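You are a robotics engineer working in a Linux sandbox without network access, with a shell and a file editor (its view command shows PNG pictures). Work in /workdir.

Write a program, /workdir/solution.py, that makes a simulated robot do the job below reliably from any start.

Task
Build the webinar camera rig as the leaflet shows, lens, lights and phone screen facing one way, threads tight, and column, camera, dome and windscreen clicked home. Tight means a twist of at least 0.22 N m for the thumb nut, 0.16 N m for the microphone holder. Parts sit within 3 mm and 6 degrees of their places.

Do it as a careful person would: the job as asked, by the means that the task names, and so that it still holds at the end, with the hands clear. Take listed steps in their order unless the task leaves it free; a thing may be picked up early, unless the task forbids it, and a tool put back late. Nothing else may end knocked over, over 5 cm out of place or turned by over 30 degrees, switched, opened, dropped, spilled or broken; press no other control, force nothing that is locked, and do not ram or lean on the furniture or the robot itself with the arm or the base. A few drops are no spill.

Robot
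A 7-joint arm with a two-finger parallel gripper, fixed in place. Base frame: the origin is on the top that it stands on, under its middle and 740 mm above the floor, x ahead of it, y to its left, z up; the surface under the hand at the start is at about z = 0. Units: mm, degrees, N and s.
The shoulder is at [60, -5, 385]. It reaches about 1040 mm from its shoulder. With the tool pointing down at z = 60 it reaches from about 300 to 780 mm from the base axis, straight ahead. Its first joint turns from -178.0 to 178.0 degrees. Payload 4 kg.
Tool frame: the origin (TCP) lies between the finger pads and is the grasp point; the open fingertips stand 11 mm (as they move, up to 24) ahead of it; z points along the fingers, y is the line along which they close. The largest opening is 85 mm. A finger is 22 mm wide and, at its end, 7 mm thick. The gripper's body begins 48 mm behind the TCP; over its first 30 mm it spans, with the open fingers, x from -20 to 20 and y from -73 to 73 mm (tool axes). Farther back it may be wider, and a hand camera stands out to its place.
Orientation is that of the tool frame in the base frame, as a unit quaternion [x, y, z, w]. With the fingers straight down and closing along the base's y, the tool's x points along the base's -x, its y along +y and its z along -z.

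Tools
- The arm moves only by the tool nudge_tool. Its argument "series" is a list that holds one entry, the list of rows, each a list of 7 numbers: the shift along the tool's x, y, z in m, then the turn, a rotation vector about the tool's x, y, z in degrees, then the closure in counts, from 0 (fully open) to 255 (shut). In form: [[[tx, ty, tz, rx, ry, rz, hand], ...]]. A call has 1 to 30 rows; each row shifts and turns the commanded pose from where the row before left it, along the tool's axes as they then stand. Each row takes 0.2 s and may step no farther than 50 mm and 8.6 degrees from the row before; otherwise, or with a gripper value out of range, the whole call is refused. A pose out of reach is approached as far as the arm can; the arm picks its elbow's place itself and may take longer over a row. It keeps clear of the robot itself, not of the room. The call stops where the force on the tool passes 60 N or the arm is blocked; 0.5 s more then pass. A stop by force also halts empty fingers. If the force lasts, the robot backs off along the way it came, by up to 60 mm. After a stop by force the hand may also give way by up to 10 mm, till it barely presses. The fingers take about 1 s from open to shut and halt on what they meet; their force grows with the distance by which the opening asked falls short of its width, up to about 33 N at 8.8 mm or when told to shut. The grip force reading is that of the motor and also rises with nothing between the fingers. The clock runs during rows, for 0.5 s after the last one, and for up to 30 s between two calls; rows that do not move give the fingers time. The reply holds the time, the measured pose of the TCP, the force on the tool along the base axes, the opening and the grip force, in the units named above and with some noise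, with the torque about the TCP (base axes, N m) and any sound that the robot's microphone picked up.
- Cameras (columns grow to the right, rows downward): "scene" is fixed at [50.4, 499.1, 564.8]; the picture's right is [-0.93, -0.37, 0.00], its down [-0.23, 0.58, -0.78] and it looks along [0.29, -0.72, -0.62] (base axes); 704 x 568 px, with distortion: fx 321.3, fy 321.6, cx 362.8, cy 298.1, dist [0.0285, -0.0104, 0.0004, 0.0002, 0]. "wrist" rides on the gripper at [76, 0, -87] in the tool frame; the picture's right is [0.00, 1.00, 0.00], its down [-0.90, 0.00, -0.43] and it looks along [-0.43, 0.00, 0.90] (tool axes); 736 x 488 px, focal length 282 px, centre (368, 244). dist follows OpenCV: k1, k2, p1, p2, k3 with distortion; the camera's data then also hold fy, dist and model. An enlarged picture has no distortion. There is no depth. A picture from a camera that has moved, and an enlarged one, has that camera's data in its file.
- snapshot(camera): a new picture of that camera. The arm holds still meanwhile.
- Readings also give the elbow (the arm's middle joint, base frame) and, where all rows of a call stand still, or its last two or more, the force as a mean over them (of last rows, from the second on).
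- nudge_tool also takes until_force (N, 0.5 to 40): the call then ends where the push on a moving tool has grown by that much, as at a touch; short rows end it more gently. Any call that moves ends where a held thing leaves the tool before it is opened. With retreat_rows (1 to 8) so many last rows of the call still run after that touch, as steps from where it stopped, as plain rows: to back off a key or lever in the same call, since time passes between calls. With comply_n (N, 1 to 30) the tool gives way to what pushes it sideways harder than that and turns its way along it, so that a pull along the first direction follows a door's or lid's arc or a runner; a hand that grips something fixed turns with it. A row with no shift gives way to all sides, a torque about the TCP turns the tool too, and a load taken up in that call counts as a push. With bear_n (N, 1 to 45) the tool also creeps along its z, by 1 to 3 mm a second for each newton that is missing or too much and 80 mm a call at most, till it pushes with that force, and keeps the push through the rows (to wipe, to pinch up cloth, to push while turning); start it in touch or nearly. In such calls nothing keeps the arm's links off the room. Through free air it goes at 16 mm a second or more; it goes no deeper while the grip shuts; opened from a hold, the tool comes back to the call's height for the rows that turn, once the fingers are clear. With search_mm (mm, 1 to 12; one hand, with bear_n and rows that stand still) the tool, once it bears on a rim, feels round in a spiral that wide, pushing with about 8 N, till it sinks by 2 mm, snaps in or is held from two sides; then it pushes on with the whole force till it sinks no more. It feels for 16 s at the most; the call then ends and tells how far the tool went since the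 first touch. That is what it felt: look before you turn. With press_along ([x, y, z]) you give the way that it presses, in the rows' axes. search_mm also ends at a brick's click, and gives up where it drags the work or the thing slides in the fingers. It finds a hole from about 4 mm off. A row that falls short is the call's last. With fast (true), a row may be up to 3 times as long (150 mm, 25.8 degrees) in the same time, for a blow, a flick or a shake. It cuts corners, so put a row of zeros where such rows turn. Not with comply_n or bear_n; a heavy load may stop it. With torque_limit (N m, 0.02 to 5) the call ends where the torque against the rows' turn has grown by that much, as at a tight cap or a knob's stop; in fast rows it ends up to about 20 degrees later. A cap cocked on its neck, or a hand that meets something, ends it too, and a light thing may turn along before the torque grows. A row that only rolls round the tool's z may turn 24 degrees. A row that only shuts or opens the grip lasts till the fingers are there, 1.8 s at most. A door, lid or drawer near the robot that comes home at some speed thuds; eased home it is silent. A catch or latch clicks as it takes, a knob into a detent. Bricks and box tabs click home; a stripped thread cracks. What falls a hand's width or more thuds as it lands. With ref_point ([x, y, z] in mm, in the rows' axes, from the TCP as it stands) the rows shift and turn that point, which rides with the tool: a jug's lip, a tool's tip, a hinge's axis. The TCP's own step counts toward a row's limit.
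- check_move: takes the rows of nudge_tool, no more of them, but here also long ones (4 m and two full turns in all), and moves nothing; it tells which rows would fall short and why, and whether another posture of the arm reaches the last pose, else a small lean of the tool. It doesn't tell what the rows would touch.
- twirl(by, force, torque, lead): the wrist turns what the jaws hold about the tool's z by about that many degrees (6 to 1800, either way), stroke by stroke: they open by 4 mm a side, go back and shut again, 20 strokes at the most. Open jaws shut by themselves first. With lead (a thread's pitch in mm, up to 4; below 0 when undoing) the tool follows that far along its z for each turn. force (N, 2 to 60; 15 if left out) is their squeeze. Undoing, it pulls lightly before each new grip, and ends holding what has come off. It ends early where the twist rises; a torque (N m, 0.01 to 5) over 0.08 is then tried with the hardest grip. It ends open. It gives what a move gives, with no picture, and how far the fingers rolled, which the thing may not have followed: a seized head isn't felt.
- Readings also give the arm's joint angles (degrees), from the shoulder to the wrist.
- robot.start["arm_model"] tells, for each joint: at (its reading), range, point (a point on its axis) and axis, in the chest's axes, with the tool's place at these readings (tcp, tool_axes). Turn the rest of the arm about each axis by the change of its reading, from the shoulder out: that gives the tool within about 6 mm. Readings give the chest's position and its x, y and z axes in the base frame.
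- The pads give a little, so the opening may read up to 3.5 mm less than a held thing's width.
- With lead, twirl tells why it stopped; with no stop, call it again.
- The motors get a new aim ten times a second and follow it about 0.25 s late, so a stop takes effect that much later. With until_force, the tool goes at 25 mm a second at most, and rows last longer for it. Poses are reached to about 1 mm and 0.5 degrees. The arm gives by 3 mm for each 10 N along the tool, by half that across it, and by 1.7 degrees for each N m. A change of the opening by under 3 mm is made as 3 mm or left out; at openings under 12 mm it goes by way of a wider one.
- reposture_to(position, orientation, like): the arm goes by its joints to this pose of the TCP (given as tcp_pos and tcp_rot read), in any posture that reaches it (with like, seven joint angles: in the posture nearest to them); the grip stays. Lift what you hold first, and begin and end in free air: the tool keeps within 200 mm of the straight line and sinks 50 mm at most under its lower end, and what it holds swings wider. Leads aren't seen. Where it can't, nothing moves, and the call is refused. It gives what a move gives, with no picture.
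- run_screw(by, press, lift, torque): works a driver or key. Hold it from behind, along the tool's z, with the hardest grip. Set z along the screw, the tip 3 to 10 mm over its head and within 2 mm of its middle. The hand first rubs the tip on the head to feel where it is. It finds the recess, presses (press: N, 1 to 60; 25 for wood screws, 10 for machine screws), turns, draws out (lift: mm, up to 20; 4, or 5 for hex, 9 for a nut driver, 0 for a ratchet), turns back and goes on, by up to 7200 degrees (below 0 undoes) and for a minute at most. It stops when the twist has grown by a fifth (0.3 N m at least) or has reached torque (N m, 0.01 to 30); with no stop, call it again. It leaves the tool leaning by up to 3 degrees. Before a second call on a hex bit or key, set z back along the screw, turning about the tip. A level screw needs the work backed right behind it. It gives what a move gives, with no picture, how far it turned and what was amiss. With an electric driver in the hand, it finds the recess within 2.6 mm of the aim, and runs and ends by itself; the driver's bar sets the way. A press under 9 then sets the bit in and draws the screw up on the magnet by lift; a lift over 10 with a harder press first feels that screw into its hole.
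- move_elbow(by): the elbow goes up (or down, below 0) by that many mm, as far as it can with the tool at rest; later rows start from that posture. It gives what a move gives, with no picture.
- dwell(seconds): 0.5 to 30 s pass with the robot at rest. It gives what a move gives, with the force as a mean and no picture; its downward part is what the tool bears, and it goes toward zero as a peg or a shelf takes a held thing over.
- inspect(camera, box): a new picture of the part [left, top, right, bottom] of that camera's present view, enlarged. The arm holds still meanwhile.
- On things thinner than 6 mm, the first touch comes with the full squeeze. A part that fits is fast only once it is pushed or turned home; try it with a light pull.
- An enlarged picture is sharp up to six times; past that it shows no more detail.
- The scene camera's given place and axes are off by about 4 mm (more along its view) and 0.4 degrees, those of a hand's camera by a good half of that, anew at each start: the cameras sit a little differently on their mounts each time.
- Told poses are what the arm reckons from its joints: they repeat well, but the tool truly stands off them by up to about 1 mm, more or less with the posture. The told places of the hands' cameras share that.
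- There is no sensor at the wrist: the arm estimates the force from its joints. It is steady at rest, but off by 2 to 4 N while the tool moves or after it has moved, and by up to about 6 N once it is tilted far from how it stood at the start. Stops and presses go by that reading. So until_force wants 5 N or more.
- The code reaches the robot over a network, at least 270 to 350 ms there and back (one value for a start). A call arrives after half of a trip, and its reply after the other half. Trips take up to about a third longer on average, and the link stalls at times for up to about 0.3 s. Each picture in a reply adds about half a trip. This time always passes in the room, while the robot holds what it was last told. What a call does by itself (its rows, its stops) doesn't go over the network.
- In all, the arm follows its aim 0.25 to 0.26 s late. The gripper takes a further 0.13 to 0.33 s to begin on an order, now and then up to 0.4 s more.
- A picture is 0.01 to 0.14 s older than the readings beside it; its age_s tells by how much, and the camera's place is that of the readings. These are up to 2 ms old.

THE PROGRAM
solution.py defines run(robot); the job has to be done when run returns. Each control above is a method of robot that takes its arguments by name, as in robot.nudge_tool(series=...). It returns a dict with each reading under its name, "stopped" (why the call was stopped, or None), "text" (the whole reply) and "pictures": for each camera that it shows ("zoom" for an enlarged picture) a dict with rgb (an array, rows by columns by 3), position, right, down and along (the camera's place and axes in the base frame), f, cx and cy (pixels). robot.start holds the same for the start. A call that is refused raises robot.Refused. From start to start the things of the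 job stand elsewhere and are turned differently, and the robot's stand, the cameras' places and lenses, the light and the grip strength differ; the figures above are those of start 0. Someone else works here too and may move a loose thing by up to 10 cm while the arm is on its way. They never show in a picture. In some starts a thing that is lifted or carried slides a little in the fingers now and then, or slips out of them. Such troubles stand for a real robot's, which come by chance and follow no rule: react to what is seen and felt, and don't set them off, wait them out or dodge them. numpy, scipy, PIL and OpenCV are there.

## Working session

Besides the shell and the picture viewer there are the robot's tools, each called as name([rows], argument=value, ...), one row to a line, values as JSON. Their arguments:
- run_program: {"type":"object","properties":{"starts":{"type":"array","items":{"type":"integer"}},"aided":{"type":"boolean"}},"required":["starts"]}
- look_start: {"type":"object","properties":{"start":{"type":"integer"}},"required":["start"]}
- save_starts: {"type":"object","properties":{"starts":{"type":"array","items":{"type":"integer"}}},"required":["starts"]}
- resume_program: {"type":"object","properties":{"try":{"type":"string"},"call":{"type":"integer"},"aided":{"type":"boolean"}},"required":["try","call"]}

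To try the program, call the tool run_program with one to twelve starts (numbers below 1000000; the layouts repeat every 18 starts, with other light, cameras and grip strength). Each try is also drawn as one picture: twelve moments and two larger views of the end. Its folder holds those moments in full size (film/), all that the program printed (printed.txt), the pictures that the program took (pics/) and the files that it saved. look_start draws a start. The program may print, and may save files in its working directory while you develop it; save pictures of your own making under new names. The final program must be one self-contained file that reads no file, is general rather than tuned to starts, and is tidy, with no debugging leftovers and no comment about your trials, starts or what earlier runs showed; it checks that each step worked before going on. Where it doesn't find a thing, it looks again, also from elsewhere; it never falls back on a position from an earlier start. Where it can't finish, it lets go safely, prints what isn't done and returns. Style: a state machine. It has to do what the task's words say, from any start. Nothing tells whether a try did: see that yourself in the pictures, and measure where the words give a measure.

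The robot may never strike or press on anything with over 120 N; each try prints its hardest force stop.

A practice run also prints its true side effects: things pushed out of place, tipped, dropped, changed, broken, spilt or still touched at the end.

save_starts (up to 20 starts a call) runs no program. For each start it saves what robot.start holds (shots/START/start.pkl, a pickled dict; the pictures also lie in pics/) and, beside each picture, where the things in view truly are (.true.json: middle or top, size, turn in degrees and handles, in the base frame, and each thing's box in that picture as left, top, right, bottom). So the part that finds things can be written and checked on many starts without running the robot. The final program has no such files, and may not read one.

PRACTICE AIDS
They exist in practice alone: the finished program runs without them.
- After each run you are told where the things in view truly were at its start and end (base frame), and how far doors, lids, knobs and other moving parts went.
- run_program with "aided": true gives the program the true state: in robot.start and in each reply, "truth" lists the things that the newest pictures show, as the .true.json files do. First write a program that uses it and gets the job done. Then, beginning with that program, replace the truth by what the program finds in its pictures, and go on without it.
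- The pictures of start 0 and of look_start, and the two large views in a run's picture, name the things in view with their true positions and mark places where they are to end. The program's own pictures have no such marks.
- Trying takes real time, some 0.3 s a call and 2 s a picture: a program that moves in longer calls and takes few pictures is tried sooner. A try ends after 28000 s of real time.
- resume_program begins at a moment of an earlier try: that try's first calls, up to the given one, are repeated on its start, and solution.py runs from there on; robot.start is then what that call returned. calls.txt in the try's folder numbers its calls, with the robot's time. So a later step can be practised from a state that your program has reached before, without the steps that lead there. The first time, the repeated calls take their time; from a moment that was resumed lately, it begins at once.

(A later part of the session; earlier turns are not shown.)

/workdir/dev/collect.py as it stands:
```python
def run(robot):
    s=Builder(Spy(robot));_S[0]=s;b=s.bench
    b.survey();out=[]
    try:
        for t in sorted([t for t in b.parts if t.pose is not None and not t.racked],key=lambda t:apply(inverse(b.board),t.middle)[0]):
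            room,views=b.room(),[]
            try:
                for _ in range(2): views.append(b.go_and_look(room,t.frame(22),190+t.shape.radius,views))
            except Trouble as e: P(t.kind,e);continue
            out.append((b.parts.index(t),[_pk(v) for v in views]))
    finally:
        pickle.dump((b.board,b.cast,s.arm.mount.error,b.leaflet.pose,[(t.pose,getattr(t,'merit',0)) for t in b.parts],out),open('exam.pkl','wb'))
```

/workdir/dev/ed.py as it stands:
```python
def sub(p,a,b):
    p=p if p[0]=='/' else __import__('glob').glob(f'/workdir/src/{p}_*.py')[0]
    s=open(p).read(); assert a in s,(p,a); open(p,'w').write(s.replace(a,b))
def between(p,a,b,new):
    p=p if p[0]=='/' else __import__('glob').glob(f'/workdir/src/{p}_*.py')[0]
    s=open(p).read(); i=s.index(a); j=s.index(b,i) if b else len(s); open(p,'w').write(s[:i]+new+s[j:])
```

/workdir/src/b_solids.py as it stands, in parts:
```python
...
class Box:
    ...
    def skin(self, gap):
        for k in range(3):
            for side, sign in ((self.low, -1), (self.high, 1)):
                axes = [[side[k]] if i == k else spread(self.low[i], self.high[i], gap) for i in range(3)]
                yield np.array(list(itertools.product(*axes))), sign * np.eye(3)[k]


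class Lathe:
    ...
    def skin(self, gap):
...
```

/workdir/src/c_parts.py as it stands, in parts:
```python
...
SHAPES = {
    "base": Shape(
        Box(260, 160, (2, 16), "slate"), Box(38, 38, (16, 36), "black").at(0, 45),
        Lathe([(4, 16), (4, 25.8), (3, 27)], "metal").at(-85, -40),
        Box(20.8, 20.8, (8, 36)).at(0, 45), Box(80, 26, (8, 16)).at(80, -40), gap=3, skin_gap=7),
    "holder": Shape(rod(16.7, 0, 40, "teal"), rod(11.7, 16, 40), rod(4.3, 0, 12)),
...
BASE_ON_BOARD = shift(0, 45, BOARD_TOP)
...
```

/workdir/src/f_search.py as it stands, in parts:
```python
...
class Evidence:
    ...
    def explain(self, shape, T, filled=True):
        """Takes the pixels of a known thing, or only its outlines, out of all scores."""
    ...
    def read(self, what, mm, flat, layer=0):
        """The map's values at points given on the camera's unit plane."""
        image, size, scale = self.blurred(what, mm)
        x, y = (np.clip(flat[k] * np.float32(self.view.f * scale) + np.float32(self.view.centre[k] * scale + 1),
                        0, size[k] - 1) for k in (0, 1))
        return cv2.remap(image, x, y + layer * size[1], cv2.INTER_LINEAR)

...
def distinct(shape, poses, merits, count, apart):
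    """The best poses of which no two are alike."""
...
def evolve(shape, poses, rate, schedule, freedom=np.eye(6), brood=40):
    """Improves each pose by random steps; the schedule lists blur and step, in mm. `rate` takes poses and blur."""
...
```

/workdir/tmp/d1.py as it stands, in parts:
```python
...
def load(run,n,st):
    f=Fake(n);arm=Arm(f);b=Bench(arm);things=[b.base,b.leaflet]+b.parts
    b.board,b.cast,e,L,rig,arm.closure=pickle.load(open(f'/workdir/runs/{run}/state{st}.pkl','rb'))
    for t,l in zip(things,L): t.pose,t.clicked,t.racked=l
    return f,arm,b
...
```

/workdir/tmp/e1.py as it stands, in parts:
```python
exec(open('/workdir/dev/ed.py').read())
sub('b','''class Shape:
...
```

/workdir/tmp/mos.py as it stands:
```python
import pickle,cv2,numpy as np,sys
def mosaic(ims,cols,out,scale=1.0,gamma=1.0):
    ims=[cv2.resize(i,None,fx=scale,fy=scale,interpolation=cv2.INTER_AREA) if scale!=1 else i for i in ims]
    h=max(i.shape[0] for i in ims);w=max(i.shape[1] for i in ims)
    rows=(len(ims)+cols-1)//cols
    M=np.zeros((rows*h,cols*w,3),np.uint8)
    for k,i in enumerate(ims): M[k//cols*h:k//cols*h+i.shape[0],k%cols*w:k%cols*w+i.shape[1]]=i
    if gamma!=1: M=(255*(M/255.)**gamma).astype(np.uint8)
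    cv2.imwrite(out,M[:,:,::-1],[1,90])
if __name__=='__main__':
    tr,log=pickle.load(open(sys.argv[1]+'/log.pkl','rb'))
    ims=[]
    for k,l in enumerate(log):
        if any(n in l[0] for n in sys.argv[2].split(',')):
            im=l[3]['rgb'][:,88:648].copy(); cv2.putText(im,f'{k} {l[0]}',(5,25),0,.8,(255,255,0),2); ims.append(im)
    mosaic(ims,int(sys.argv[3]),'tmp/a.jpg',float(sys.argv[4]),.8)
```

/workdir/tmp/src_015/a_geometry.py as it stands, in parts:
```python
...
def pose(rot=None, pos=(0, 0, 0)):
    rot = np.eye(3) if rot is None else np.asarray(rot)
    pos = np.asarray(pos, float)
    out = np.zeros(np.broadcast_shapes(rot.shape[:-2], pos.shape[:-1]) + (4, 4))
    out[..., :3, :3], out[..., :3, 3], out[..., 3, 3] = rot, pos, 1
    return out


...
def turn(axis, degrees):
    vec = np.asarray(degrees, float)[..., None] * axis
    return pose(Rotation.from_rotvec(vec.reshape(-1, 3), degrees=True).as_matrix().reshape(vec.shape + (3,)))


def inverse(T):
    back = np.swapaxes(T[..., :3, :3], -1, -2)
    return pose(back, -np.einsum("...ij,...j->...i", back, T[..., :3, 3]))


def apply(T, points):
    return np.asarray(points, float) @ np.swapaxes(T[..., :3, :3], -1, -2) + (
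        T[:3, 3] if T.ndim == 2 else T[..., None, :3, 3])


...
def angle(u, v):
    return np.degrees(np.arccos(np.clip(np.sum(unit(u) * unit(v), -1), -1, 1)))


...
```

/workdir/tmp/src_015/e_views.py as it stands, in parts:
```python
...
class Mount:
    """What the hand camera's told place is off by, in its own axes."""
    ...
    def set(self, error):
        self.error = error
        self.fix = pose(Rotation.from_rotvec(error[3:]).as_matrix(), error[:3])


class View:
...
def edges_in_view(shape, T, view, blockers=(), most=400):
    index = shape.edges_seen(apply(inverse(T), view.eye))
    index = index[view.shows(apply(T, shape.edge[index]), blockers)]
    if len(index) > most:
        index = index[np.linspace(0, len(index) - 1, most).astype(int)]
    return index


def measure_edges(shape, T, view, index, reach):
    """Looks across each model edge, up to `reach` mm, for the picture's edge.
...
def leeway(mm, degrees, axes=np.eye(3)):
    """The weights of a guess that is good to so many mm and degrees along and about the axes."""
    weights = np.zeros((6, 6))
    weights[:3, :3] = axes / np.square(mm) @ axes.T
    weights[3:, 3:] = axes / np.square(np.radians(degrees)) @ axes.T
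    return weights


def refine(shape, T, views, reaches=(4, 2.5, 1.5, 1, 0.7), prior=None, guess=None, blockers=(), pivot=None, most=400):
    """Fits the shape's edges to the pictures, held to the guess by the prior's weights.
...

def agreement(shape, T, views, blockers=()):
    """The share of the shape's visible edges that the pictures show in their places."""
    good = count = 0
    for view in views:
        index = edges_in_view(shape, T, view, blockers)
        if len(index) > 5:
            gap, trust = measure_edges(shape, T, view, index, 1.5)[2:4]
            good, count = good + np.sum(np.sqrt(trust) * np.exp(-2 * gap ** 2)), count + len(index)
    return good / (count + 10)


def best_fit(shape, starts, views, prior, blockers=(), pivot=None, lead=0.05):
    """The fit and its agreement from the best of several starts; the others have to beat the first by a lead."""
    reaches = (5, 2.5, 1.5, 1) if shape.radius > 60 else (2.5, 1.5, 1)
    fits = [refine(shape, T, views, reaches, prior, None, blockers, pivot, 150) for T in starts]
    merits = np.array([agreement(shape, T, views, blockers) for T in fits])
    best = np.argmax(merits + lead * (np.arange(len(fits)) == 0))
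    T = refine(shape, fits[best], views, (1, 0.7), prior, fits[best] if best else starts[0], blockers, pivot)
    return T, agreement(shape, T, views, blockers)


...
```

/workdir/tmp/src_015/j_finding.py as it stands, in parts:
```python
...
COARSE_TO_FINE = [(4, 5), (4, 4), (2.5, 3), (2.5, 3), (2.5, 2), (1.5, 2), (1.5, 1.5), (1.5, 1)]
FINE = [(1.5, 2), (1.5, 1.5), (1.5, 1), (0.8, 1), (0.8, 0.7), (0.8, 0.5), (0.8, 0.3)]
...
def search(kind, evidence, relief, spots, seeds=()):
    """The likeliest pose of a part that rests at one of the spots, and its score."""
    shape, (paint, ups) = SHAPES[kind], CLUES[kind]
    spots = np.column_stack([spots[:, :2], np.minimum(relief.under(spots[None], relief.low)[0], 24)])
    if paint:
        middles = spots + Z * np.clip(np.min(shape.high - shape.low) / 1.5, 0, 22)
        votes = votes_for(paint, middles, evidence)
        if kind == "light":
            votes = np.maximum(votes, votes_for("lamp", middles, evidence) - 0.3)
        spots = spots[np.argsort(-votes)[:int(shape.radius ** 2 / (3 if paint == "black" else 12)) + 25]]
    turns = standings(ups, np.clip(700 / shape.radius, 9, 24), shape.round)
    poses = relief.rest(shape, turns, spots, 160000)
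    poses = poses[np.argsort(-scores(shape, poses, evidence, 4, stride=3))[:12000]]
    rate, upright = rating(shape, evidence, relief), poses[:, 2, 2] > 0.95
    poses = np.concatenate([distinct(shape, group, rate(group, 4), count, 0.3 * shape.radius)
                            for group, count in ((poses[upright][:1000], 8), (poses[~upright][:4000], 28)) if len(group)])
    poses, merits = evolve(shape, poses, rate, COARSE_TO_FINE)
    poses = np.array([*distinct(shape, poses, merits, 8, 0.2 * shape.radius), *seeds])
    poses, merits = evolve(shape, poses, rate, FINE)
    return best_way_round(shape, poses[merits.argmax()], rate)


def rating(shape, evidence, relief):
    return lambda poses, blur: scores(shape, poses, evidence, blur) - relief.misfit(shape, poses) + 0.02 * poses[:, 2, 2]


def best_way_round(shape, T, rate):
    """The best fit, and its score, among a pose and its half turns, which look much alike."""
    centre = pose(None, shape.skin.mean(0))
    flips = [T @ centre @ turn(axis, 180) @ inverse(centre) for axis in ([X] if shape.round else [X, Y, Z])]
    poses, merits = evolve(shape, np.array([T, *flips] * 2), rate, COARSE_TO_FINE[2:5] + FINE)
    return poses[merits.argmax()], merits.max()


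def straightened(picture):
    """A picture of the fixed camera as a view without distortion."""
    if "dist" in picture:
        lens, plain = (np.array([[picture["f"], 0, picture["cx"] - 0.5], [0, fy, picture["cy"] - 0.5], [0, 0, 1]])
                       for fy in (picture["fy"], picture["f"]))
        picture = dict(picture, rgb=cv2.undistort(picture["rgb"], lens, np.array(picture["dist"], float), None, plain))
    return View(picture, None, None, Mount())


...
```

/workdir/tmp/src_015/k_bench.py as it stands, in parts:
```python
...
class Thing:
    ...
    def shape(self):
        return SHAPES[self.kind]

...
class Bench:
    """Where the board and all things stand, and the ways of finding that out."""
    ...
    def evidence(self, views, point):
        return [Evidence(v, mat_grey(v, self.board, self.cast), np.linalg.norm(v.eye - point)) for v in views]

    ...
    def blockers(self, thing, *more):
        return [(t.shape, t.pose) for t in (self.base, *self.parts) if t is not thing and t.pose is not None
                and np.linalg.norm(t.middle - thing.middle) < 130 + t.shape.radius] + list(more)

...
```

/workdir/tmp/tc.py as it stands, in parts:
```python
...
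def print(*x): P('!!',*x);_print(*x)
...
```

run_program(starts=[19,20,23,24,25,26,28,30,32,33,34,35])

```text
start 19: the program ran to its end; ended at 119 s after 69 calls; force stops 0; side effects: none; picture: runs/016_start19/film.png
truly, at the start (base frame, mm): crossbar middle [290.0, 507.0, 29.0], turned 180.0 degrees; thick washer middle [480.0, 510.0, 19.0], turned 180.0 degrees; video light middle [28.0, 577.0, 17.0], turned -153.0 degrees; diffuser middle [80.0, 515.0, 41.0], turned 180.0 degrees; video light middle [51.0, 390.0, 20.0], turned -12.0 degrees; diffuser middle [-30.0, 515.0, 41.0], turned 180.0 degrees; pencil microphone middle [313.0, 241.0, 52.0], turned 103.0 degrees; phone cradle middle [80.0, 310.0, 25.0], turned 180.0 degrees; pink phone middle [-30.0, 310.0, 75.0], turned 180.0 degrees; square column middle [574.0, 556.0, 19.0], turned 90.0 degrees; thumb nut middle [712.0, 530.0, 10.0], turned 92.0 degrees; small camera middle [716.0, 436.0, 28.0], turned 29.0 degrees; signal dome middle [551.0, 461.0, 17.0], turned 70.0 degrees; microphone holder middle [550.0, 357.0, 28.0], turned -140.0 degrees; foam windscreen middle [679.0, 307.0, 29.0], turned -102.0 degrees
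truly, at the end (base frame, mm): crossbar middle [290.0, 507.0, 29.0], turned 180.0 degrees; thick washer middle [480.0, 510.0, 19.0], turned 180.0 degrees; video light middle [28.0, 577.0, 17.0], turned -153.0 degrees; diffuser middle [80.0, 515.0, 41.0], turned 180.0 degrees; video light middle [51.0, 390.0, 20.0], turned -12.0 degrees; diffuser middle [-30.0, 515.0, 41.0], turned 180.0 degrees; pencil microphone middle [313.0, 241.0, 52.0], turned 103.0 degrees; phone cradle middle [80.0, 310.0, 25.0], turned 180.0 degrees; pink phone middle [-30.0, 310.0, 75.0], turned 180.0 degrees; square column middle [574.0, 556.0, 19.0], turned 90.0 degrees; thumb nut middle [712.0, 530.0, 10.0], turned 92.0 degrees; small camera middle [716.0, 436.0, 28.0], turned 29.0 degrees; signal dome middle [551.0, 461.0, 17.0], turned 70.0 degrees; microphone holder middle [550.0, 357.0, 28.0], turned -140.0 degrees; foam windscreen middle [679.0, 307.0, 29.0], turned -102.0 degrees; rig parts board middle [290.0, 395.0, 15.0], turned 180.0 degrees

start 20: the program ran to its end; ended at 135 s after 69 calls; force stops 0; side effects: none; picture: runs/016_start20/film.png
truly, at the start (base frame, mm): crossbar middle [290.0, 457.0, 29.0], turned 180.0 degrees; thick washer middle [480.0, 460.0, 19.0], turned 180.0 degrees; video light middle [80.0, 375.0, 46.0], turned 180.0 degrees; diffuser middle [80.0, 465.0, 41.0], turned 180.0 degrees; video light middle [-116.0, 451.0, 20.0], turned -3.0 degrees; diffuser middle [-30.0, 465.0, 41.0], turned 180.0 degrees; pencil microphone middle [627.0, 448.0, 52.0], turned -73.0 degrees; phone cradle middle [73.0, 292.0, 25.0], turned 135.0 degrees; pink phone middle [-30.0, 260.0, 75.0], turned 180.0 degrees; square column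 middle [493.0, 217.0, 23.0], turned -174.0 degrees; thumb nut middle [678.0, 417.0, 17.0], turned 22.0 degrees; small camera middle [535.0, 395.0, 36.0], turned -88.0 degrees; signal dome middle [465.0, 170.0, 9.0], turned -1.0 degrees; microphone holder middle [572.0, 194.0, 28.0], turned -93.0 degrees; foam windscreen middle [731.0, 520.0, 18.0], turned 89.0 degrees; rig parts board middle [290.0, 345.0, 15.0], turned 180.0 degrees
truly, at the end (base frame, mm): crossbar middle [290.0, 457.0, 29.0], turned 180.0 degrees; thick washer middle [480.0, 460.0, 19.0], turned 180.0 degrees; video light middle [80.0, 375.0, 46.0], turned 180.0 degrees; diffuser middle [80.0, 465.0, 41.0], turned 180.0 degrees; video light middle [-116.0, 451.0, 20.0], turned -3.0 degrees; diffuser middle [-30.0, 465.0, 41.0], turned 180.0 degrees; pencil microphone middle [627.0, 448.0, 52.0], turned -73.0 degrees; phone cradle middle [73.0, 292.0, 25.0], turned 135.0 degrees; pink phone middle [-30.0, 260.0, 75.0], turned 180.0 degrees; square column middle [493.0, 217.0, 23.0], turned -174.0 degrees; thumb nut middle [678.0, 417.0, 17.0], turned 22.0 degrees; small camera middle [535.0, 395.0, 36.0], turned -88.0 degrees; signal dome middle [465.0, 170.0, 9.0], turned -1.0 degrees; microphone holder middle [572.0, 194.0, 28.0], turned -93.0 degrees; foam windscreen middle [731.0, 520.0, 18.0], turned 89.0 degrees; rig base middle [290.0, 300.0, 26.0], turned 180.0 degrees

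start 23: the program ran to its end; ended at 119 s after 69 calls; force stops 0; side effects: none; picture: runs/016_start23/film.png
truly, at the start (base frame, mm): crossbar middle [340.0, 457.0, 29.0], turned -180.0 degrees; thick washer middle [530.0, 460.0, 19.0], turned -180.0 degrees; video light middle [231.0, 221.0, 36.0], turned 5.0 degrees; diffuser middle [130.0, 465.0, 41.0], turned -180.0 degrees; video light middle [81.0, 334.0, 20.0], turned -126.0 degrees; diffuser middle [20.0, 465.0, 41.0], turned -180.0 degrees; pencil microphone middle [681.0, 414.0, 52.0], turned -118.0 degrees; phone cradle middle [69.0, 545.0, 12.0], turned 8.0 degrees; pink phone middle [20.0, 260.0, 75.0], turned -180.0 degrees; square column middle [525.0, 300.0, 23.0], turned 39.0 degrees; thumb nut middle [509.0, 197.0, 17.0], turned -69.0 degrees; small camera middle [592.0, 229.0, 36.0], turned -153.0 degrees; signal dome middle [648.0, 299.0, 17.0], turned 167.0 degrees; microphone holder middle [712.0, 227.0, 28.0], turned -101.0 degrees; foam windscreen middle [692.0, 469.0, 29.0], turned 173.0 degrees; rig base middle [340.0, 300.0, 26.0], turned -180.0 degrees
truly, at the end (base frame, mm): crossbar middle [340.0, 457.0, 29.0], turned -180.0 degrees; video light middle [231.0, 221.0, 36.0], turned 5.0 degrees; diffuser middle [130.0, 465.0, 41.0], turned -180.0 degrees; video light middle [81.0, 334.0, 20.0], turned -126.0 degrees; diffuser middle [20.0, 465.0, 41.0], turned -180.0 degrees; pencil microphone middle [681.0, 414.0, 52.0], turned -118.0 degrees; phone cradle middle [69.0, 545.0, 12.0], turned 8.0 degrees; pink phone middle [20.0, 260.0, 75.0], turned -180.0 degrees; small camera middle [592.0, 229.0, 36.0], turned -153.0 degrees; signal dome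 middle [648.0, 299.0, 17.0], turned 167.0 degrees; microphone holder middle [712.0, 227.0, 28.0], turned -101.0 degrees; foam windscreen middle [692.0, 469.0, 29.0], turned 173.0 degrees; rig parts board middle [340.0, 345.0, 15.0], turned -180.0 degrees; rig base middle [340.0, 300.0, 26.0], turned -180.0 degrees

start 24: the program ran to its end; ended at 145 s after 70 calls; force stops 0; side effects: none; picture: runs/016_start24/film.png
truly, at the start (base frame, mm): crossbar middle [390.0, 457.0, 29.0], turned 180.0 degrees; thick washer middle [580.0, 460.0, 19.0], turned 180.0 degrees; video light middle [219.0, 386.0, 29.0], turned -105.0 degrees; diffuser middle [180.0, 465.0, 41.0], turned 180.0 degrees; video light middle [107.0, 394.0, 27.0], turned 96.0 degrees; diffuser middle [70.0, 465.0, 41.0], turned 180.0 degrees; pencil microphone middle [523.0, 139.0, 25.0], turned 125.0 degrees; phone cradle middle [-32.0, 362.0, 23.0], turned 12.0 degrees; pink phone middle [70.0, 260.0, 75.0], turned 180.0 degrees; square column middle [666.0, 500.0, 21.0], turned 102.0 degrees; thumb nut middle [811.0, 439.0, 10.0], turned -55.0 degrees; small camera middle [658.0, 206.0, 36.0], turned 121.0 degrees; signal dome middle [578.0, 324.0, 17.0], turned -119.0 degrees; microphone holder middle [700.0, 333.0, 28.0], turned -32.0 degrees; foam windscreen middle [757.0, 254.0, 29.0], turned 38.0 degrees; rig parts board middle [390.0, 345.0, 15.0], turned 180.0 degrees
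truly, at the end (base frame, mm): crossbar middle [390.0, 457.0, 29.0], turned 180.0 degrees; thick washer middle [580.0, 460.0, 19.0], turned 180.0 degrees; video light middle [219.0, 386.0, 29.0], turned -105.0 degrees; diffuser middle [180.0, 465.0, 41.0], turned 180.0 degrees; video light middle [107.0, 394.0, 27.0], turned 96.0 degrees; diffuser middle [70.0, 465.0, 41.0], turned 180.0 degrees; pencil microphone middle [523.0, 139.0, 25.0], turned 125.0 degrees; phone cradle middle [-32.0, 362.0, 23.0], turned 12.0 degrees; pink phone middle [70.0, 260.0, 75.0], turned 180.0 degrees; square column middle [666.0, 500.0, 21.0], turned 102.0 degrees; thumb nut middle [811.0, 439.0, 10.0], turned -55.0 degrees; small camera middle [658.0, 206.0, 36.0], turned 121.0 degrees; signal dome middle [578.0, 324.0, 17.0], turned -119.0 degrees; microphone holder middle [700.0, 333.0, 28.0], turned -32.0 degrees; foam windscreen middle [757.0, 254.0, 29.0], turned 38.0 degrees; red lead middle [-203.0, 270.0, 3.0]

start 25: the program ran to its end; ended at 119 s after 68 calls; force stops 0; side effects: none; picture: runs/016_start25/film.png
truly, at the start (base frame, mm): crossbar middle [578.0, -139.0, 29.0], turned 45.0 degrees; thick washer middle [445.0, -276.0, 19.0], turned 45.0 degrees; video light middle [806.0, 220.0, 19.0], turned -134.0 degrees; diffuser middle [732.0, 3.0, 41.0], turned 45.0 degrees; video light middle [753.0, 116.0, 33.0], turned -45.0 degrees; diffuser middle [810.0, 81.0, 41.0], turned 45.0 degrees; pencil microphone middle [242.0, -242.0, 52.0], turned 43.0 degrees; phone cradle middle [588.0, 124.0, 25.0], turned 61.0 degrees; pink phone middle [665.0, 226.0, 75.0], turned 45.0 degrees; square column middle [352.0, -149.0, 23.0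], turned 130.0 degrees; thumb nut middle [259.0, -339.0, 17.0], turned -179.0 degrees; small camera middle [198.0, -142.0, 36.0], turned -15.0 degrees; signal dome middle [331.0, -405.0, 17.0], turned 49.0 degrees; microphone holder middle [268.0, -88.0, 28.0], turned -162.0 degrees; foam windscreen middle [386.0, -252.0, 29.0], turned 147.0 degrees
truly, at the end (base frame, mm): crossbar middle [578.0, -139.0, 29.0], turned 45.0 degrees; thick washer middle [445.0, -276.0, 19.0], turned 45.0 degrees; video light middle [806.0, 220.0, 19.0], turned -134.0 degrees; diffuser middle [732.0, 3.0, 41.0], turned 45.0 degrees; video light middle [753.0, 116.0, 33.0], turned -45.0 degrees; diffuser middle [810.0, 81.0, 41.0], turned 45.0 degrees; pencil microphone middle [242.0, -242.0, 52.0], turned 43.0 degrees; phone cradle middle [588.0, 124.0, 25.0], turned 61.0 degrees; pink phone middle [665.0, 226.0, 75.0], turned 45.0 degrees; square column middle [352.0, -149.0, 23.0], turned 130.0 degrees; thumb nut middle [259.0, -339.0, 17.0], turned -179.0 degrees; small camera middle [198.0, -142.0, 36.0], turned -15.0 degrees; signal dome middle [331.0, -405.0, 17.0], turned 49.0 degrees; microphone holder middle [268.0, -88.0, 28.0], turned -162.0 degrees; foam windscreen middle [386.0, -252.0, 29.0], turned 147.0 degrees; red lead middle [865.0, 412.0, 3.0]

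start 26: the program did not end by itself; ended at 42 s after 29 calls; force stops 0; side effects: none; picture: runs/016_start26/film.png
truly, at the start (base frame, mm): crossbar middle [507.0, 310.0, 29.0], turned 90.0 degrees; thick washer middle [510.0, 120.0, 19.0], turned 90.0 degrees; video light middle [573.0, 519.0, 18.0], turned 72.0 degrees; diffuser middle [515.0, 520.0, 41.0], turned 90.0 degrees; video light middle [360.0, 619.0, 20.0], turned 103.0 degrees; diffuser middle [515.0, 630.0, 41.0], turned 90.0 degrees; pencil microphone middle [237.0, 248.0, 52.0], turned 151.0 degrees; phone cradle middle [420.0, 730.0, 23.0], turned 29.0 degrees; pink phone middle [310.0, 630.0, 75.0], turned 90.0 degrees; square column middle [479.0, -5.0, 24.0], turned -29.0 degrees; thumb nut middle [339.0, 21.0, 17.0], turned -23.0 degrees; small camera middle [224.0, 25.0, 28.0], turned 108.0 degrees; signal dome middle [405.0, -54.0, 17.0], turned -132.0 degrees; microphone holder middle [349.0, 97.0, 28.0], turned 136.0 degrees; foam windscreen middle [572.0, -71.0, 25.0], turned -84.0 degrees
truly, at the end (base frame, mm): crossbar middle [507.0, 310.0, 29.0], turned 90.0 degrees; video light middle [573.0, 519.0, 18.0], turned 72.0 degrees; diffuser middle [515.0, 520.0, 41.0], turned 90.0 degrees; video light middle [360.0, 619.0, 20.0], turned 103.0 degrees; diffuser middle [515.0, 630.0, 41.0], turned 90.0 degrees; pencil microphone middle [237.0, 248.0, 52.0], turned 151.0 degrees; phone cradle middle [420.0, 730.0, 23.0], turned 29.0 degrees; pink phone middle [310.0, 630.0, 75.0], turned 90.0 degrees; square column middle [479.0, -5.0, 24.0], turned -29.0 degrees; thumb nut middle [339.0, 21.0, 17.0], turned -23.0 degrees; small camera middle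 [224.0, 25.0, 28.0], turned 108.0 degrees; signal dome middle [405.0, -54.0, 17.0], turned -132.0 degrees; microphone holder middle [349.0, 97.0, 28.0], turned 136.0 degrees; foam windscreen middle [572.0, -71.0, 25.0], turned -84.0 degrees; rig base middle [350.0, 310.0, 26.0], turned 90.0 degrees; rig parts board middle [395.0, 310.0, 15.0], turned 90.0 degrees

start 28: the program ran to its end; ended at 120 s after 71 calls; force stops 0; side effects: none; picture: runs/016_start28/film.png
truly, at the start (base frame, mm): crossbar middle [390.0, 507.0, 29.0], turned -180.0 degrees; thick washer middle [580.0, 510.0, 19.0], turned -180.0 degrees; video light middle [162.0, 573.0, 18.0], turned -171.0 degrees; diffuser middle [180.0, 515.0, 41.0], turned -180.0 degrees; video light middle [74.0, 357.0, 20.0], turned 150.0 degrees; diffuser middle [70.0, 515.0, 41.0], turned -180.0 degrees; pencil microphone middle [641.0, 321.0, 52.0], turned 131.0 degrees; phone cradle middle [190.0, 353.0, 25.0], turned 18.0 degrees; pink phone middle [70.0, 310.0, 75.0], turned -180.0 degrees; square column middle [574.0, 453.0, 27.0], turned 120.0 degrees; thumb nut middle [711.0, 397.0, 17.0], turned 69.0 degrees; small camera middle [647.0, 549.0, 36.0], turned -56.0 degrees; signal dome middle [560.0, 317.0, 17.0], turned -30.0 degrees; microphone holder middle [700.0, 269.0, 28.0], turned 94.0 degrees; foam windscreen middle [837.0, 312.0, 18.0], turned 94.0 degrees; rig parts board middle [390.0, 395.0, 15.0], turned -180.0 degrees
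truly, at the end (base frame, mm): crossbar middle [390.0, 507.0, 29.0], turned -180.0 degrees; thick washer middle [580.0, 510.0, 19.0], turned -180.0 degrees; video light middle [162.0, 573.0, 18.0], turned -171.0 degrees; diffuser middle [180.0, 515.0, 41.0], turned -180.0 degrees; video light middle [74.0, 357.0, 20.0], turned 150.0 degrees; diffuser middle [70.0, 515.0, 41.0], turned -180.0 degrees; pencil microphone middle [641.0, 321.0, 52.0], turned 131.0 degrees; phone cradle middle [190.0, 353.0, 25.0], turned 18.0 degrees; pink phone middle [70.0, 310.0, 75.0], turned -180.0 degrees; square column middle [574.0, 453.0, 27.0], turned 120.0 degrees; thumb nut middle [711.0, 397.0, 17.0], turned 69.0 degrees; small camera middle [647.0, 549.0, 36.0], turned -56.0 degrees; signal dome middle [560.0, 317.0, 17.0], turned -30.0 degrees; microphone holder middle [700.0, 269.0, 28.0], turned 94.0 degrees; foam windscreen middle [837.0, 312.0, 18.0], turned 94.0 degrees; rig parts board middle [390.0, 395.0, 15.0], turned -180.0 degrees

start 30: the program ran to its end; ended at 121 s after 69 calls; force stops 0; side effects: none; picture: runs/016_start30/film.png
truly, at the start (base frame, mm): crossbar middle [507.0, 310.0, 29.0], turned 90.0 degrees; thick washer middle [510.0, 120.0, 19.0], turned 90.0 degrees; video light middle [388.0, 531.0, 31.0], turned -7.0 degrees; diffuser middle [515.0, 520.0, 41.0], turned 90.0 degrees; video light middle [373.0, 619.0, 20.0], turned 0.0 degrees; diffuser middle [515.0, 630.0, 41.0], turned 90.0 degrees; pencil microphone middle [532.0, -71.0, 52.0], turned -114.0 degrees; phone cradle middle [328.0, 526.0, 25.0], turned 90.0 degrees; pink phone middle [310.0, 630.0, 75.0], turned 90.0 degrees; square column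 middle [284.0, 63.0, 23.0], turned -19.0 degrees; thumb nut middle [461.0, -19.0, 17.0], turned -169.0 degrees; small camera middle [417.0, 100.0, 37.0], turned 90.0 degrees; signal dome middle [334.0, -122.0, 9.0], turned -83.0 degrees; microphone holder middle [441.0, 36.0, 28.0], turned -164.0 degrees; foam windscreen middle [476.0, -99.0, 29.0], turned -166.0 degrees; rig leaflet middle [88.0, 383.0, 133.0], turned 90.0 degrees
truly, at the end (base frame, mm): crossbar middle [507.0, 310.0, 29.0], turned 90.0 degrees; thick washer middle [510.0, 120.0, 19.0], turned 90.0 degrees; video light middle [388.0, 531.0, 31.0], turned -7.0 degrees; diffuser middle [515.0, 520.0, 41.0], turned 90.0 degrees; video light middle [373.0, 619.0, 20.0], turned 0.0 degrees; diffuser middle [515.0, 630.0, 41.0], turned 90.0 degrees; pencil microphone middle [532.0, -71.0, 52.0], turned -114.0 degrees; phone cradle middle [328.0, 526.0, 25.0], turned 90.0 degrees; pink phone middle [310.0, 630.0, 75.0], turned 90.0 degrees; square column middle [284.0, 63.0, 23.0], turned -19.0 degrees; thumb nut middle [461.0, -19.0, 17.0], turned -169.0 degrees; small camera middle [417.0, 100.0, 37.0], turned 90.0 degrees; signal dome middle [334.0, -122.0, 9.0], turned -83.0 degrees; microphone holder middle [441.0, 36.0, 28.0], turned -164.0 degrees; foam windscreen middle [476.0, -99.0, 29.0], turned -166.0 degrees; rig parts board middle [395.0, 310.0, 15.0], turned 90.0 degrees

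start 32: the program ran to its end; ended at 137 s after 69 calls; force stops 0; side effects: none; picture: runs/016_start32/film.png
truly, at the start (base frame, mm): crossbar middle [340.0, 457.0, 29.0], turned 180.0 degrees; thick washer middle [530.0, 460.0, 19.0], turned 180.0 degrees; video light middle [103.0, 391.0, 33.0], turned 155.0 degrees; diffuser middle [130.0, 465.0, 41.0], turned 180.0 degrees; video light middle [-27.0, 318.0, 20.0], turned 34.0 degrees; diffuser middle [20.0, 465.0, 41.0], turned 180.0 degrees; pencil microphone middle [683.0, 235.0, 52.0], turned -18.0 degrees; phone cradle middle [130.0, 260.0, 25.0], turned 180.0 degrees; pink phone middle [20.0, 260.0, 75.0], turned 180.0 degrees; square column middle [649.0, 376.0, 23.0], turned -8.0 degrees; thumb nut middle [587.0, 264.0, 17.0], turned 149.0 degrees; small camera middle [688.0, 492.0, 36.0], turned 103.0 degrees; signal dome middle [745.0, 427.0, 17.0], turned -149.0 degrees; microphone holder middle [600.0, 189.0, 28.0], turned 16.0 degrees; foam windscreen middle [768.0, 262.0, 24.0], turned -21.0 degrees; rig leaflet middle [381.0, 36.0, 133.0], turned -175.0 degrees
truly, at the end (base frame, mm): crossbar middle [340.0, 457.0, 29.0], turned 180.0 degrees; thick washer middle [530.0, 460.0, 19.0], turned 180.0 degrees; video light middle [103.0, 391.0, 33.0], turned 155.0 degrees; diffuser middle [130.0, 465.0, 41.0], turned 180.0 degrees; video light middle [-27.0, 318.0, 20.0], turned 34.0 degrees; diffuser middle [20.0, 465.0, 41.0], turned 180.0 degrees; pencil microphone middle [683.0, 235.0, 52.0], turned -18.0 degrees; phone cradle middle [130.0, 260.0, 25.0], turned 180.0 degrees; pink phone middle [20.0, 260.0, 75.0], turned 180.0 degrees; square column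 middle [649.0, 376.0, 23.0], turned -8.0 degrees; thumb nut middle [587.0, 264.0, 17.0], turned 149.0 degrees; small camera middle [688.0, 492.0, 36.0], turned 103.0 degrees; signal dome middle [745.0, 427.0, 17.0], turned -149.0 degrees; microphone holder middle [600.0, 189.0, 28.0], turned 16.0 degrees; foam windscreen middle [768.0, 262.0, 24.0], turned -21.0 degrees; red lead middle [-253.0, 270.0, 3.0]

start 33: the program ran to its end; ended at 128 s after 71 calls; force stops 0; side effects: none; picture: runs/016_start33/film.png
truly, at the start (base frame, mm): crossbar middle [390.0, 507.0, 29.0], turned -180.0 degrees; thick washer middle [580.0, 510.0, 19.0], turned -180.0 degrees; video light middle [173.0, 456.0, 33.0], turned 111.0 degrees; diffuser middle [180.0, 515.0, 41.0], turned -180.0 degrees; video light middle [86.0, 367.0, 20.0], turned -80.0 degrees; diffuser middle [70.0, 515.0, 41.0], turned -180.0 degrees; pencil microphone middle [814.0, 424.0, 44.0], turned -121.0 degrees; phone cradle middle [200.0, 597.0, 12.0], turned 172.0 degrees; pink phone middle [70.0, 310.0, 75.0], turned -180.0 degrees; square column middle [565.0, 334.0, 23.0], turned 81.0 degrees; thumb nut middle [578.0, 255.0, 17.0], turned 88.0 degrees; small camera middle [769.0, 333.0, 36.0], turned -20.0 degrees; signal dome middle [597.0, 437.0, 17.0], turned 179.0 degrees; microphone holder middle [668.0, 375.0, 28.0], turned -35.0 degrees; foam windscreen middle [836.0, 537.0, 18.0], turned -92.0 degrees; red lead middle [-203.0, 320.0, 3.0]
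truly, at the end (base frame, mm): crossbar middle [390.0, 507.0, 29.0], turned -180.0 degrees; thick washer middle [580.0, 510.0, 19.0], turned -180.0 degrees; video light middle [173.0, 456.0, 33.0], turned 111.0 degrees; diffuser middle [180.0, 515.0, 41.0], turned -180.0 degrees; video light middle [86.0, 367.0, 20.0], turned -80.0 degrees; diffuser middle [70.0, 515.0, 41.0], turned -180.0 degrees; pencil microphone middle [814.0, 424.0, 44.0], turned -121.0 degrees; phone cradle middle [200.0, 597.0, 12.0], turned 172.0 degrees; pink phone middle [70.0, 310.0, 75.0], turned -180.0 degrees; square column middle [565.0, 334.0, 23.0], turned 81.0 degrees; thumb nut middle [578.0, 255.0, 17.0], turned 88.0 degrees; small camera middle [769.0, 333.0, 36.0], turned -20.0 degrees; signal dome middle [597.0, 437.0, 17.0], turned 179.0 degrees; microphone holder middle [668.0, 375.0, 28.0], turned -35.0 degrees; foam windscreen middle [836.0, 537.0, 18.0], turned -92.0 degrees; blue lead middle [-203.0, 254.0, 3.0]

start 34: the program did not end by itself; ended at 43 s after 29 calls; force stops 0; side effects: none; picture: runs/016_start34/film.png
truly, at the start (base frame, mm): crossbar middle [390.0, 457.0, 29.0], turned 180.0 degrees; thick washer middle [580.0, 460.0, 19.0], turned 180.0 degrees; video light middle [165.0, 329.0, 42.0], turned 55.0 degrees; diffuser middle [180.0, 465.0, 41.0], turned 180.0 degrees; video light middle [151.0, 409.0, 20.0], turned 177.0 degrees; diffuser middle [70.0, 465.0, 41.0], turned 180.0 degrees; pencil microphone middle [486.0, 181.0, 52.0], turned 28.0 degrees; phone cradle middle [180.0, 260.0, 25.0], turned 180.0 degrees; pink phone middle [70.0, 260.0, 75.0], turned 180.0 degrees; square column middle [716.0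, 178.0, 18.0], turned 138.0 degrees; thumb nut middle [749.0, 231.0, 17.0], turned 137.0 degrees; small camera middle [647.0, 403.0, 36.0], turned -113.0 degrees; signal dome middle [526.0, 186.0, 17.0], turned 172.0 degrees; microphone holder middle [736.0, 485.0, 28.0], turned 89.0 degrees; foam windscreen middle [753.0, 326.0, 29.0], turned -5.0 degrees; rig leaflet middle [368.0, 51.0, 133.0], turned -179.0 degrees
truly, at the end (base frame, mm): crossbar middle [390.0, 457.0, 29.0], turned 180.0 degrees; thick washer middle [580.0, 460.0, 19.0], turned 180.0 degrees; video light middle [165.0, 329.0, 42.0], turned 55.0 degrees; diffuser middle [180.0, 465.0, 41.0], turned 180.0 degrees; video light middle [151.0, 409.0, 20.0], turned 177.0 degrees; diffuser middle [70.0, 465.0, 41.0], turned 180.0 degrees; pencil microphone middle [486.0, 181.0, 52.0], turned 28.0 degrees; phone cradle middle [180.0, 260.0, 25.0], turned 180.0 degrees; pink phone middle [70.0, 260.0, 75.0], turned 180.0 degrees; square column middle [716.0, 178.0, 18.0], turned 138.0 degrees; thumb nut middle [749.0, 231.0, 17.0], turned 137.0 degrees; small camera middle [647.0, 403.0, 36.0], turned -113.0 degrees; signal dome middle [526.0, 186.0, 17.0], turned 172.0 degrees; microphone holder middle [736.0, 485.0, 28.0], turned 89.0 degrees; foam windscreen middle [753.0, 326.0, 29.0], turned -5.0 degrees; rig base middle [390.0, 300.0, 26.0], turned 180.0 degrees

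start 35: the program ran to its end; ended at 129 s after 69 calls; force stops 0; side effects: none; picture: runs/016_start35/film.png
truly, at the start (base frame, mm): crossbar middle [340.0, 457.0, 29.0], turned 180.0 degrees; thick washer middle [530.0, 460.0, 19.0], turned 180.0 degrees; video light middle [132.0, 307.0, 20.0], turned 151.0 degrees; diffuser middle [130.0, 465.0, 41.0], turned -180.0 degrees; video light middle [-70.0, 417.0, 20.0], turned -49.0 degrees; diffuser middle [20.0, 465.0, 41.0], turned 180.0 degrees; pencil microphone middle [642.0, 136.0, 11.0], turned 0.0 degrees; phone cradle middle [130.0, 260.0, 25.0], turned 180.0 degrees; pink phone middle [20.0, 260.0, 75.0], turned -180.0 degrees; square column middle [727.0, 503.0, 21.0], turned 0.0 degrees; thumb nut middle [600.0, 506.0, 17.0], turned -49.0 degrees; small camera middle [546.0, 318.0, 36.0], turned 2.0 degrees; signal dome middle [562.0, 217.0, 17.0], turned 144.0 degrees; microphone holder middle [609.0, 359.0, 28.0], turned 4.0 degrees; foam windscreen middle [649.0, 291.0, 29.0], turned -83.0 degrees; rig base middle [340.0, 300.0, 26.0], turned 180.0 degrees
truly, at the end (base frame, mm): crossbar middle [340.0, 457.0, 29.0], turned 180.0 degrees; thick washer middle [530.0, 460.0, 19.0], turned 180.0 degrees; video light middle [132.0, 307.0, 20.0], turned 151.0 degrees; diffuser middle [130.0, 465.0, 41.0], turned -180.0 degrees; video light middle [-70.0, 417.0, 20.0], turned -49.0 degrees; diffuser middle [20.0, 465.0, 41.0], turned 180.0 degrees; pencil microphone middle [642.0, 136.0, 11.0], turned 0.0 degrees; phone cradle middle [130.0, 260.0, 25.0], turned 180.0 degrees; pink phone middle [20.0, 260.0, 75.0], turned -180.0 degrees; square column middle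 [727.0, 503.0, 21.0], turned 0.0 degrees; thumb nut middle [600.0, 506.0, 17.0], turned -49.0 degrees; small camera middle [546.0, 318.0, 36.0], turned 2.0 degrees; microphone holder middle [609.0, 359.0, 28.0], turned 4.0 degrees; foam windscreen middle [649.0, 291.0, 29.0], turned -83.0 degrees; rig parts board middle [340.0, 345.0, 15.0], turned 180.0 degrees; rig base middle [340.0, 300.0, 26.0], turned 180.0 degrees
```

```bash
cd /workdir; for s in 26 34; do tail -12 runs/016_start$s/printed.txt | cut -c1-200; done; cat runs/016_start*/o.txt | grep -v '^found' | cut -c1-200
```

```text
(no output)
```

```bash
cd /workdir; ls -la runs/016_start26 runs/016_start34| cut -c20-120; cat runs/016_start26/printed.txt runs/016_start26/o.txt; dmesg 2>/dev/null | tail -5; cat /sys/fs/cgroup/memory.events /sys/fs/cgroup/memory.peak /sys/fs/cgroup/memory.max 2>/dev/null; free -m; df -h /workdir /tmp | cat; du -sh runs; cat tmp/mem.py tmp/s3.py
```

```text
 agent    4096 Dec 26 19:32 .
 agent    4096 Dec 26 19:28 ..
 agent     538 Jan  1  1970 calls.txt
 agent    4096 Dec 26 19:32 film
 agent 1257344 Jan  1  1970 film.png
 agent       0 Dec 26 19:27 o.txt
 agent    4096 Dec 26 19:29 pics
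 agent       0 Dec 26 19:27 printed.txt
 agent  127234 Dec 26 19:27 solution.py



 agent    4096 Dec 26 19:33 .
 agent    4096 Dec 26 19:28 ..
 agent     540 Jan  1  1970 calls.txt
 agent    4096 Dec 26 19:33 film
 agent 1276753 Jan  1  1970 film.png
 agent       0 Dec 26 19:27 o.txt
 agent    4096 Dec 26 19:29 pics
 agent       0 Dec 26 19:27 printed.txt
 agent  127234 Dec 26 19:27 solution.py
               total        used        free      shared  buff/cache   available
Mem:            3984         334        3599          13         272        3650
Swap:              0           0           0
Filesystem      Size  Used Avail Use% Mounted on
/dev/vda        252G  3.5G   78G   5% /
/dev/vda        252G  3.5G   78G   5% /
1.8G	runs
exec(open('/workdir/dev/lib.py').read())
exec(open('/workdir/tmp/fake.py').read().split('\n',2)[2])
import resource
mem('import')
arm=Arm(Fake(2));b=Bench(arm);b.place_board();mem('board')
seen,wide,b.board=pickle.load(open('/workdir/runs/012_start2/survey.pkl','rb'))
def V(p,tool):
    p['rgb']=cv2.imdecode(p['rgb'],1);return View(p,tool,85 if tool is not None else None,arm.mount if tool is not None else Mount())
seen={z:[V(*x) for x in vs] for z,vs in seen.items()};wide=[V(*x) for x in wide];mem('loaded')
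for name in ('rough_mount','calibrate','find_leaflet','search'):
    def w(f,name=name):
        def g(*a,**k):
            r=f(*a,**k);mem(name+' '+(a[0] if name=='search' else ''));return r
        return g
    globals()[name]=w(globals()[name])
b.take_stock(seen,wide);del seen,wide;mem('stock')
print([(t.kind[:4],round(float(t.merit),2)) for t in b.parts])
for st in STEPS:
    B=Builder.__new__(Builder);B.rig={'base':b.base};g=B.goals()
    part=[t for t in b.parts if t.kind==st.kind][0]
    m=Planner(arm,b,[]).onward(part,st,g[st.name]);mem(st.name)
exec(open('/workdir/dev/lib.py').read())
TN={'holder':'microphone holder','nut':'thumb nut','dome':'signal dome','windscreen':'foam windscreen','cradle':'phone cradle','camera':'small camera','light':'video light','microphone':'pencil microphone','column':'square column','washer':'thick washer','phone':'pink phone'}
class A: pass
import os
for n in eval(sys.argv[1]):
    st,V,M,B,tr=load_ov(n);a=A();a.mount=M;b=Bench(a);b.board=B@shift(2,-2)@turn(Z,.4);t=time.time()
    seen={z:[] for z in ZONES}
    order=[V[:3],V[3:5],V[5:]]
    if np.mean([apply(inverse(B),v.on_plane(v.size*[.5,.25],20))[0] for v in V[:3]])>0: order=order[::-1]
    b.take_stock(dict(zip(ZONES,order)),[straightened(st['pictures']['scene'])])
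    line=f'{n} {time.time()-t:.0f}s: '
    for p in b.parts:
        line+=f'{p.kind[:4]} {p.merit:.2f} '
        if p.pose is None: line+='**LOST** ';continue
        tt=min((t for t in tr if t['name']==TN.get(p.kind,p.kind)),key=lambda t:np.linalg.norm(p.middle-t['centre']))
        err=np.linalg.norm(p.middle-tt['centre']);dt=angle(p.pose[:3,2],Z)-tt['tilt']
        if err>3.5 or abs(dt)>7: line+=f'**e{err:.0f} t{dt:.0f}** '
    print(line,flush=True)
    pickle.dump((b.board,b.leaflet.pose,[(p.kind,p.pose) for p in b.parts]),open(f'data/st{n}.pkl','wb'))
```

```bash
cd /workdir; OMP_NUM_THREADS=1 timeout 500 python3 tmp/mem.py 2>&1 | tr '\n' ';' | cut -c1-2500
```

```text
import 86 peak 89 cpu 0.5;board 127 peak 167 cpu 3.2;loaded 128 peak 167 cpu 3.2;rough_mount  159 peak 227 cpu 4.0;calibrate  226 peak 305 cpu 7.8;find_leaflet  289 peak 305 cpu 8.4;search holder 361 peak 418 cpu 12.2;search nut 377 peak 418 cpu 13.3;search windscreen 377 peak 418 cpu 14.6;search dome 377 peak 418 cpu 15.8;search cradle 377 peak 418 cpu 19.8;search camera 427 peak 426 cpu 24.5;search light 454 peak 456 cpu 29.6;search light 457 peak 457 cpu 35.4;search column 381 peak 457 cpu 40.7;search microphone 411 peak 457 cpu 45.5;stock 353 peak 457 cpu 45.6;[('cros', 1.36), ('phon', 0.7), ('diff', 0.61), ('diff', 0.43), ('wash', 1.54), ('hold', 1.08), ('nut', 1.07), ('wind', 1.12), ('dome', 1.05), ('crad', 1.33), ('came', 0.71), ('ligh', 0.84), ('ligh', 0.63), ('colu', 0.91), ('micr', 0.73)];microphone holder 353 peak 457 cpu 48.4;column 353 peak 457 cpu 50.7;crossbar 353 peak 457 cpu 51.7;washer 353 peak 457 cpu 57.6;thumb nut 353 peak 457 cpu 62.9;camera 353 peak 457 cpu 64.1;dome 353 peak 457 cpu 72.2;left light 353 peak 457 cpu 73.7;right light 353 peak 457 cpu 74.0;left diffuser 353 peak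 457 cpu 74.7;right diffuser 353 peak 457 cpu 75.0;cradle 353 peak 457 cpu 76.7;microphone 353 peak 457 cpu 80.8;phone 353 peak 457 cpu 82.0;windscreen 353 peak 457 cpu 91.6;
```

```bash
cd /workdir; cat > tmp/e2.py <<'EOF'
exec(open('/workdir/dev/ed.py').read())
between('e','def agreement(','def best_fit','''def matches(shape, T, views, blockers=()):
    """From 0 to 1, how well the pictures show each visible edge point of the shape in its place."""
    found = [[]]
    for view in views:
        index = edges_in_view(shape, T, view, blockers, 1000)
        if len(index) > 5:
            gap, trust = measure_edges(shape, T, view, index, 1.5)[2:4]
            found.append(np.sqrt(trust) * np.exp(-2 * gap ** 2))
    return np.concatenate(found)


def agreement(shape, T, views, blockers=()):
    """The share of the shape's visible edges that the pictures show in their places."""
    found = matches(shape, T, views, blockers)
    return found.sum() / (len(found) + 10)


def supports(shape, poses, views, blockers=()):
    """For rival poses: the edges that speak for each, less those that it asks for in vain."""
    found = [matches(shape, T, views, blockers) for T in poses]
    return np.array([np.sum(m - 0.4) for m in found]) / (np.mean([len(m) for m in found]) + 10)


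''')
sub('e','merits = np.array([agreement(shape, T, views, blockers) for T in fits])','merits = supports(shape, fits, views, blockers)')
sub('j','''    return best_way_round(shape, poses[merits.argmax()], rate)
''','''    rivals = [*distinct(shape, poses, merits, 3, 0.2 * shape.radius), *half_turns(shape, poses[merits.argmax()]) * 2]
    poses, merits = evolve(shape, np.array(rivals), rate, COARSE_TO_FINE[2:5] + FINE)
    return distinct(shape, poses[merits > 0.6 * merits.max() - 0.1], merits[merits > 0.6 * merits.max() - 0.1], 6, 0.2 * shape.radius)
''')
between('j','def best_way_round','def straightened','''def half_turns(shape, T):
    """The poses that look much like this one."""
    centre = pose(None, shape.skin.mean(0))
    return [T @ centre @ turn(axis, 180) @ inverse(centre) for axis in ([X] if shape.round else [X, Y, Z])]


''')
EOF
python3 tmp/e2.py; cat > tmp/x1.py <<'EOF'
exec(open('/workdir/dev/lib.py').read())
import os
TN={'holder':'microphone holder','nut':'thumb nut','dome':'signal dome','windscreen':'foam windscreen','cradle':'phone cradle','camera':'small camera','light':'video light','microphone':'pencil microphone','column':'square column','washer':'thick washer','phone':'pink phone'}
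class A: pass
def unpk(p,tool,M):
    p=dict(p);p['rgb']=cv2.imdecode(p['rgb'],1);return View(p,tool,85 if tool is not None else None,M if tool is not None else Mount())
def truth(n): return json.load(open(f'/workdir/shots/{n%18}/pics/000_scene.true.json'))['things']
def load_exam(n):
    a=A();a.mount=Mount();b=Bench(a);b.board,b.cast,e,b.leaflet.pose,L,out=pickle.load(open(f'/workdir/runs/016_start{n}/exam.pkl','rb'));a.mount.set(e);b.base.pose=b.board@BASE_ON_BOARD
    for t,(T,m) in zip(b.parts,L): t.pose,t.merit=T,m
    return b,[(b.parts[i],[unpk(*x,a.mount) for x in vs]) for i,vs in out]
def err(n,kind,T):
    c=apply(T,SHAPES[kind].middle);tt=min((t for t in truth(n) if t['name']==TN.get(kind,kind)),key=lambda t:np.linalg.norm(c-t['centre']))
    return np.linalg.norm(c-tt['centre']),angle(T[:3,2],Z)-tt['tilt'],tt
EX=[19,20,23,24,25,28,30,32,33,35]
EOF
cat > tmp/x2.py <<'EOF'
exec(open('/workdir/tmp/x1.py').read())
R=[]
for n in eval(sys.argv[1]):
    b,L=load_exam(n)
    for t,views in L:
        ev,relief=b.evidence(views,t.middle),b.relief(t);b.explain(ev,t)
        spots=t.middle+np.array(list(itertools.product(range(-20,21,4),range(-20,21,4),[0])))
        C=search(t.kind,ev,relief,spots,[t.pose]);sc=rating(t.shape,ev,relief)(C,.8);bl=b.blockers(t)
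        C=[refine(t.shape,T,views,(1.5,1,.7),leeway(1.5,4),blockers=bl) for T in C]
        su=supports(t.shape,C,views,bl);ag=[agreement(t.shape,T,views,bl) for T in C]
        R.append((n,b.parts.index(t),t.kind,C,sc,su,ag,t.pose,t.merit))
pickle.dump(R,open(f'/workdir/tmp/x2_{sys.argv[2]}.pkl','wb'))
EOF
python3 -c "
import json;print([t for t in json.load(open('/workdir/shots/14/pics/000_scene.true.json'))['things'] if 'light' in t['name']])"
export OMP_NUM_THREADS=1; (timeout 550 python3 tmp/x2.py "EX[:5]" a & timeout 550 python3 tmp/x2.py "EX[5:]" b; wait)
```

```text
[{'name': 'video light', 'centre': [103.0, 391.0, 33.0], 'size': [74.0, 24.0, 73.0], 'yaw': 155.0, 'tilt': 90, 'foot_top_z': [8.0, 58.0], 'box': [483, 391, 523, 432]}, {'name': 'video light', 'centre': [-27.0, 318.0, 20.0], 'size': [74.0, 24.0, 73.0], 'yaw': 34.0, 'tilt': 90, 'foot_top_z': [8.0, 32.0], 'box': [525, 372, 570, 408]}]
```

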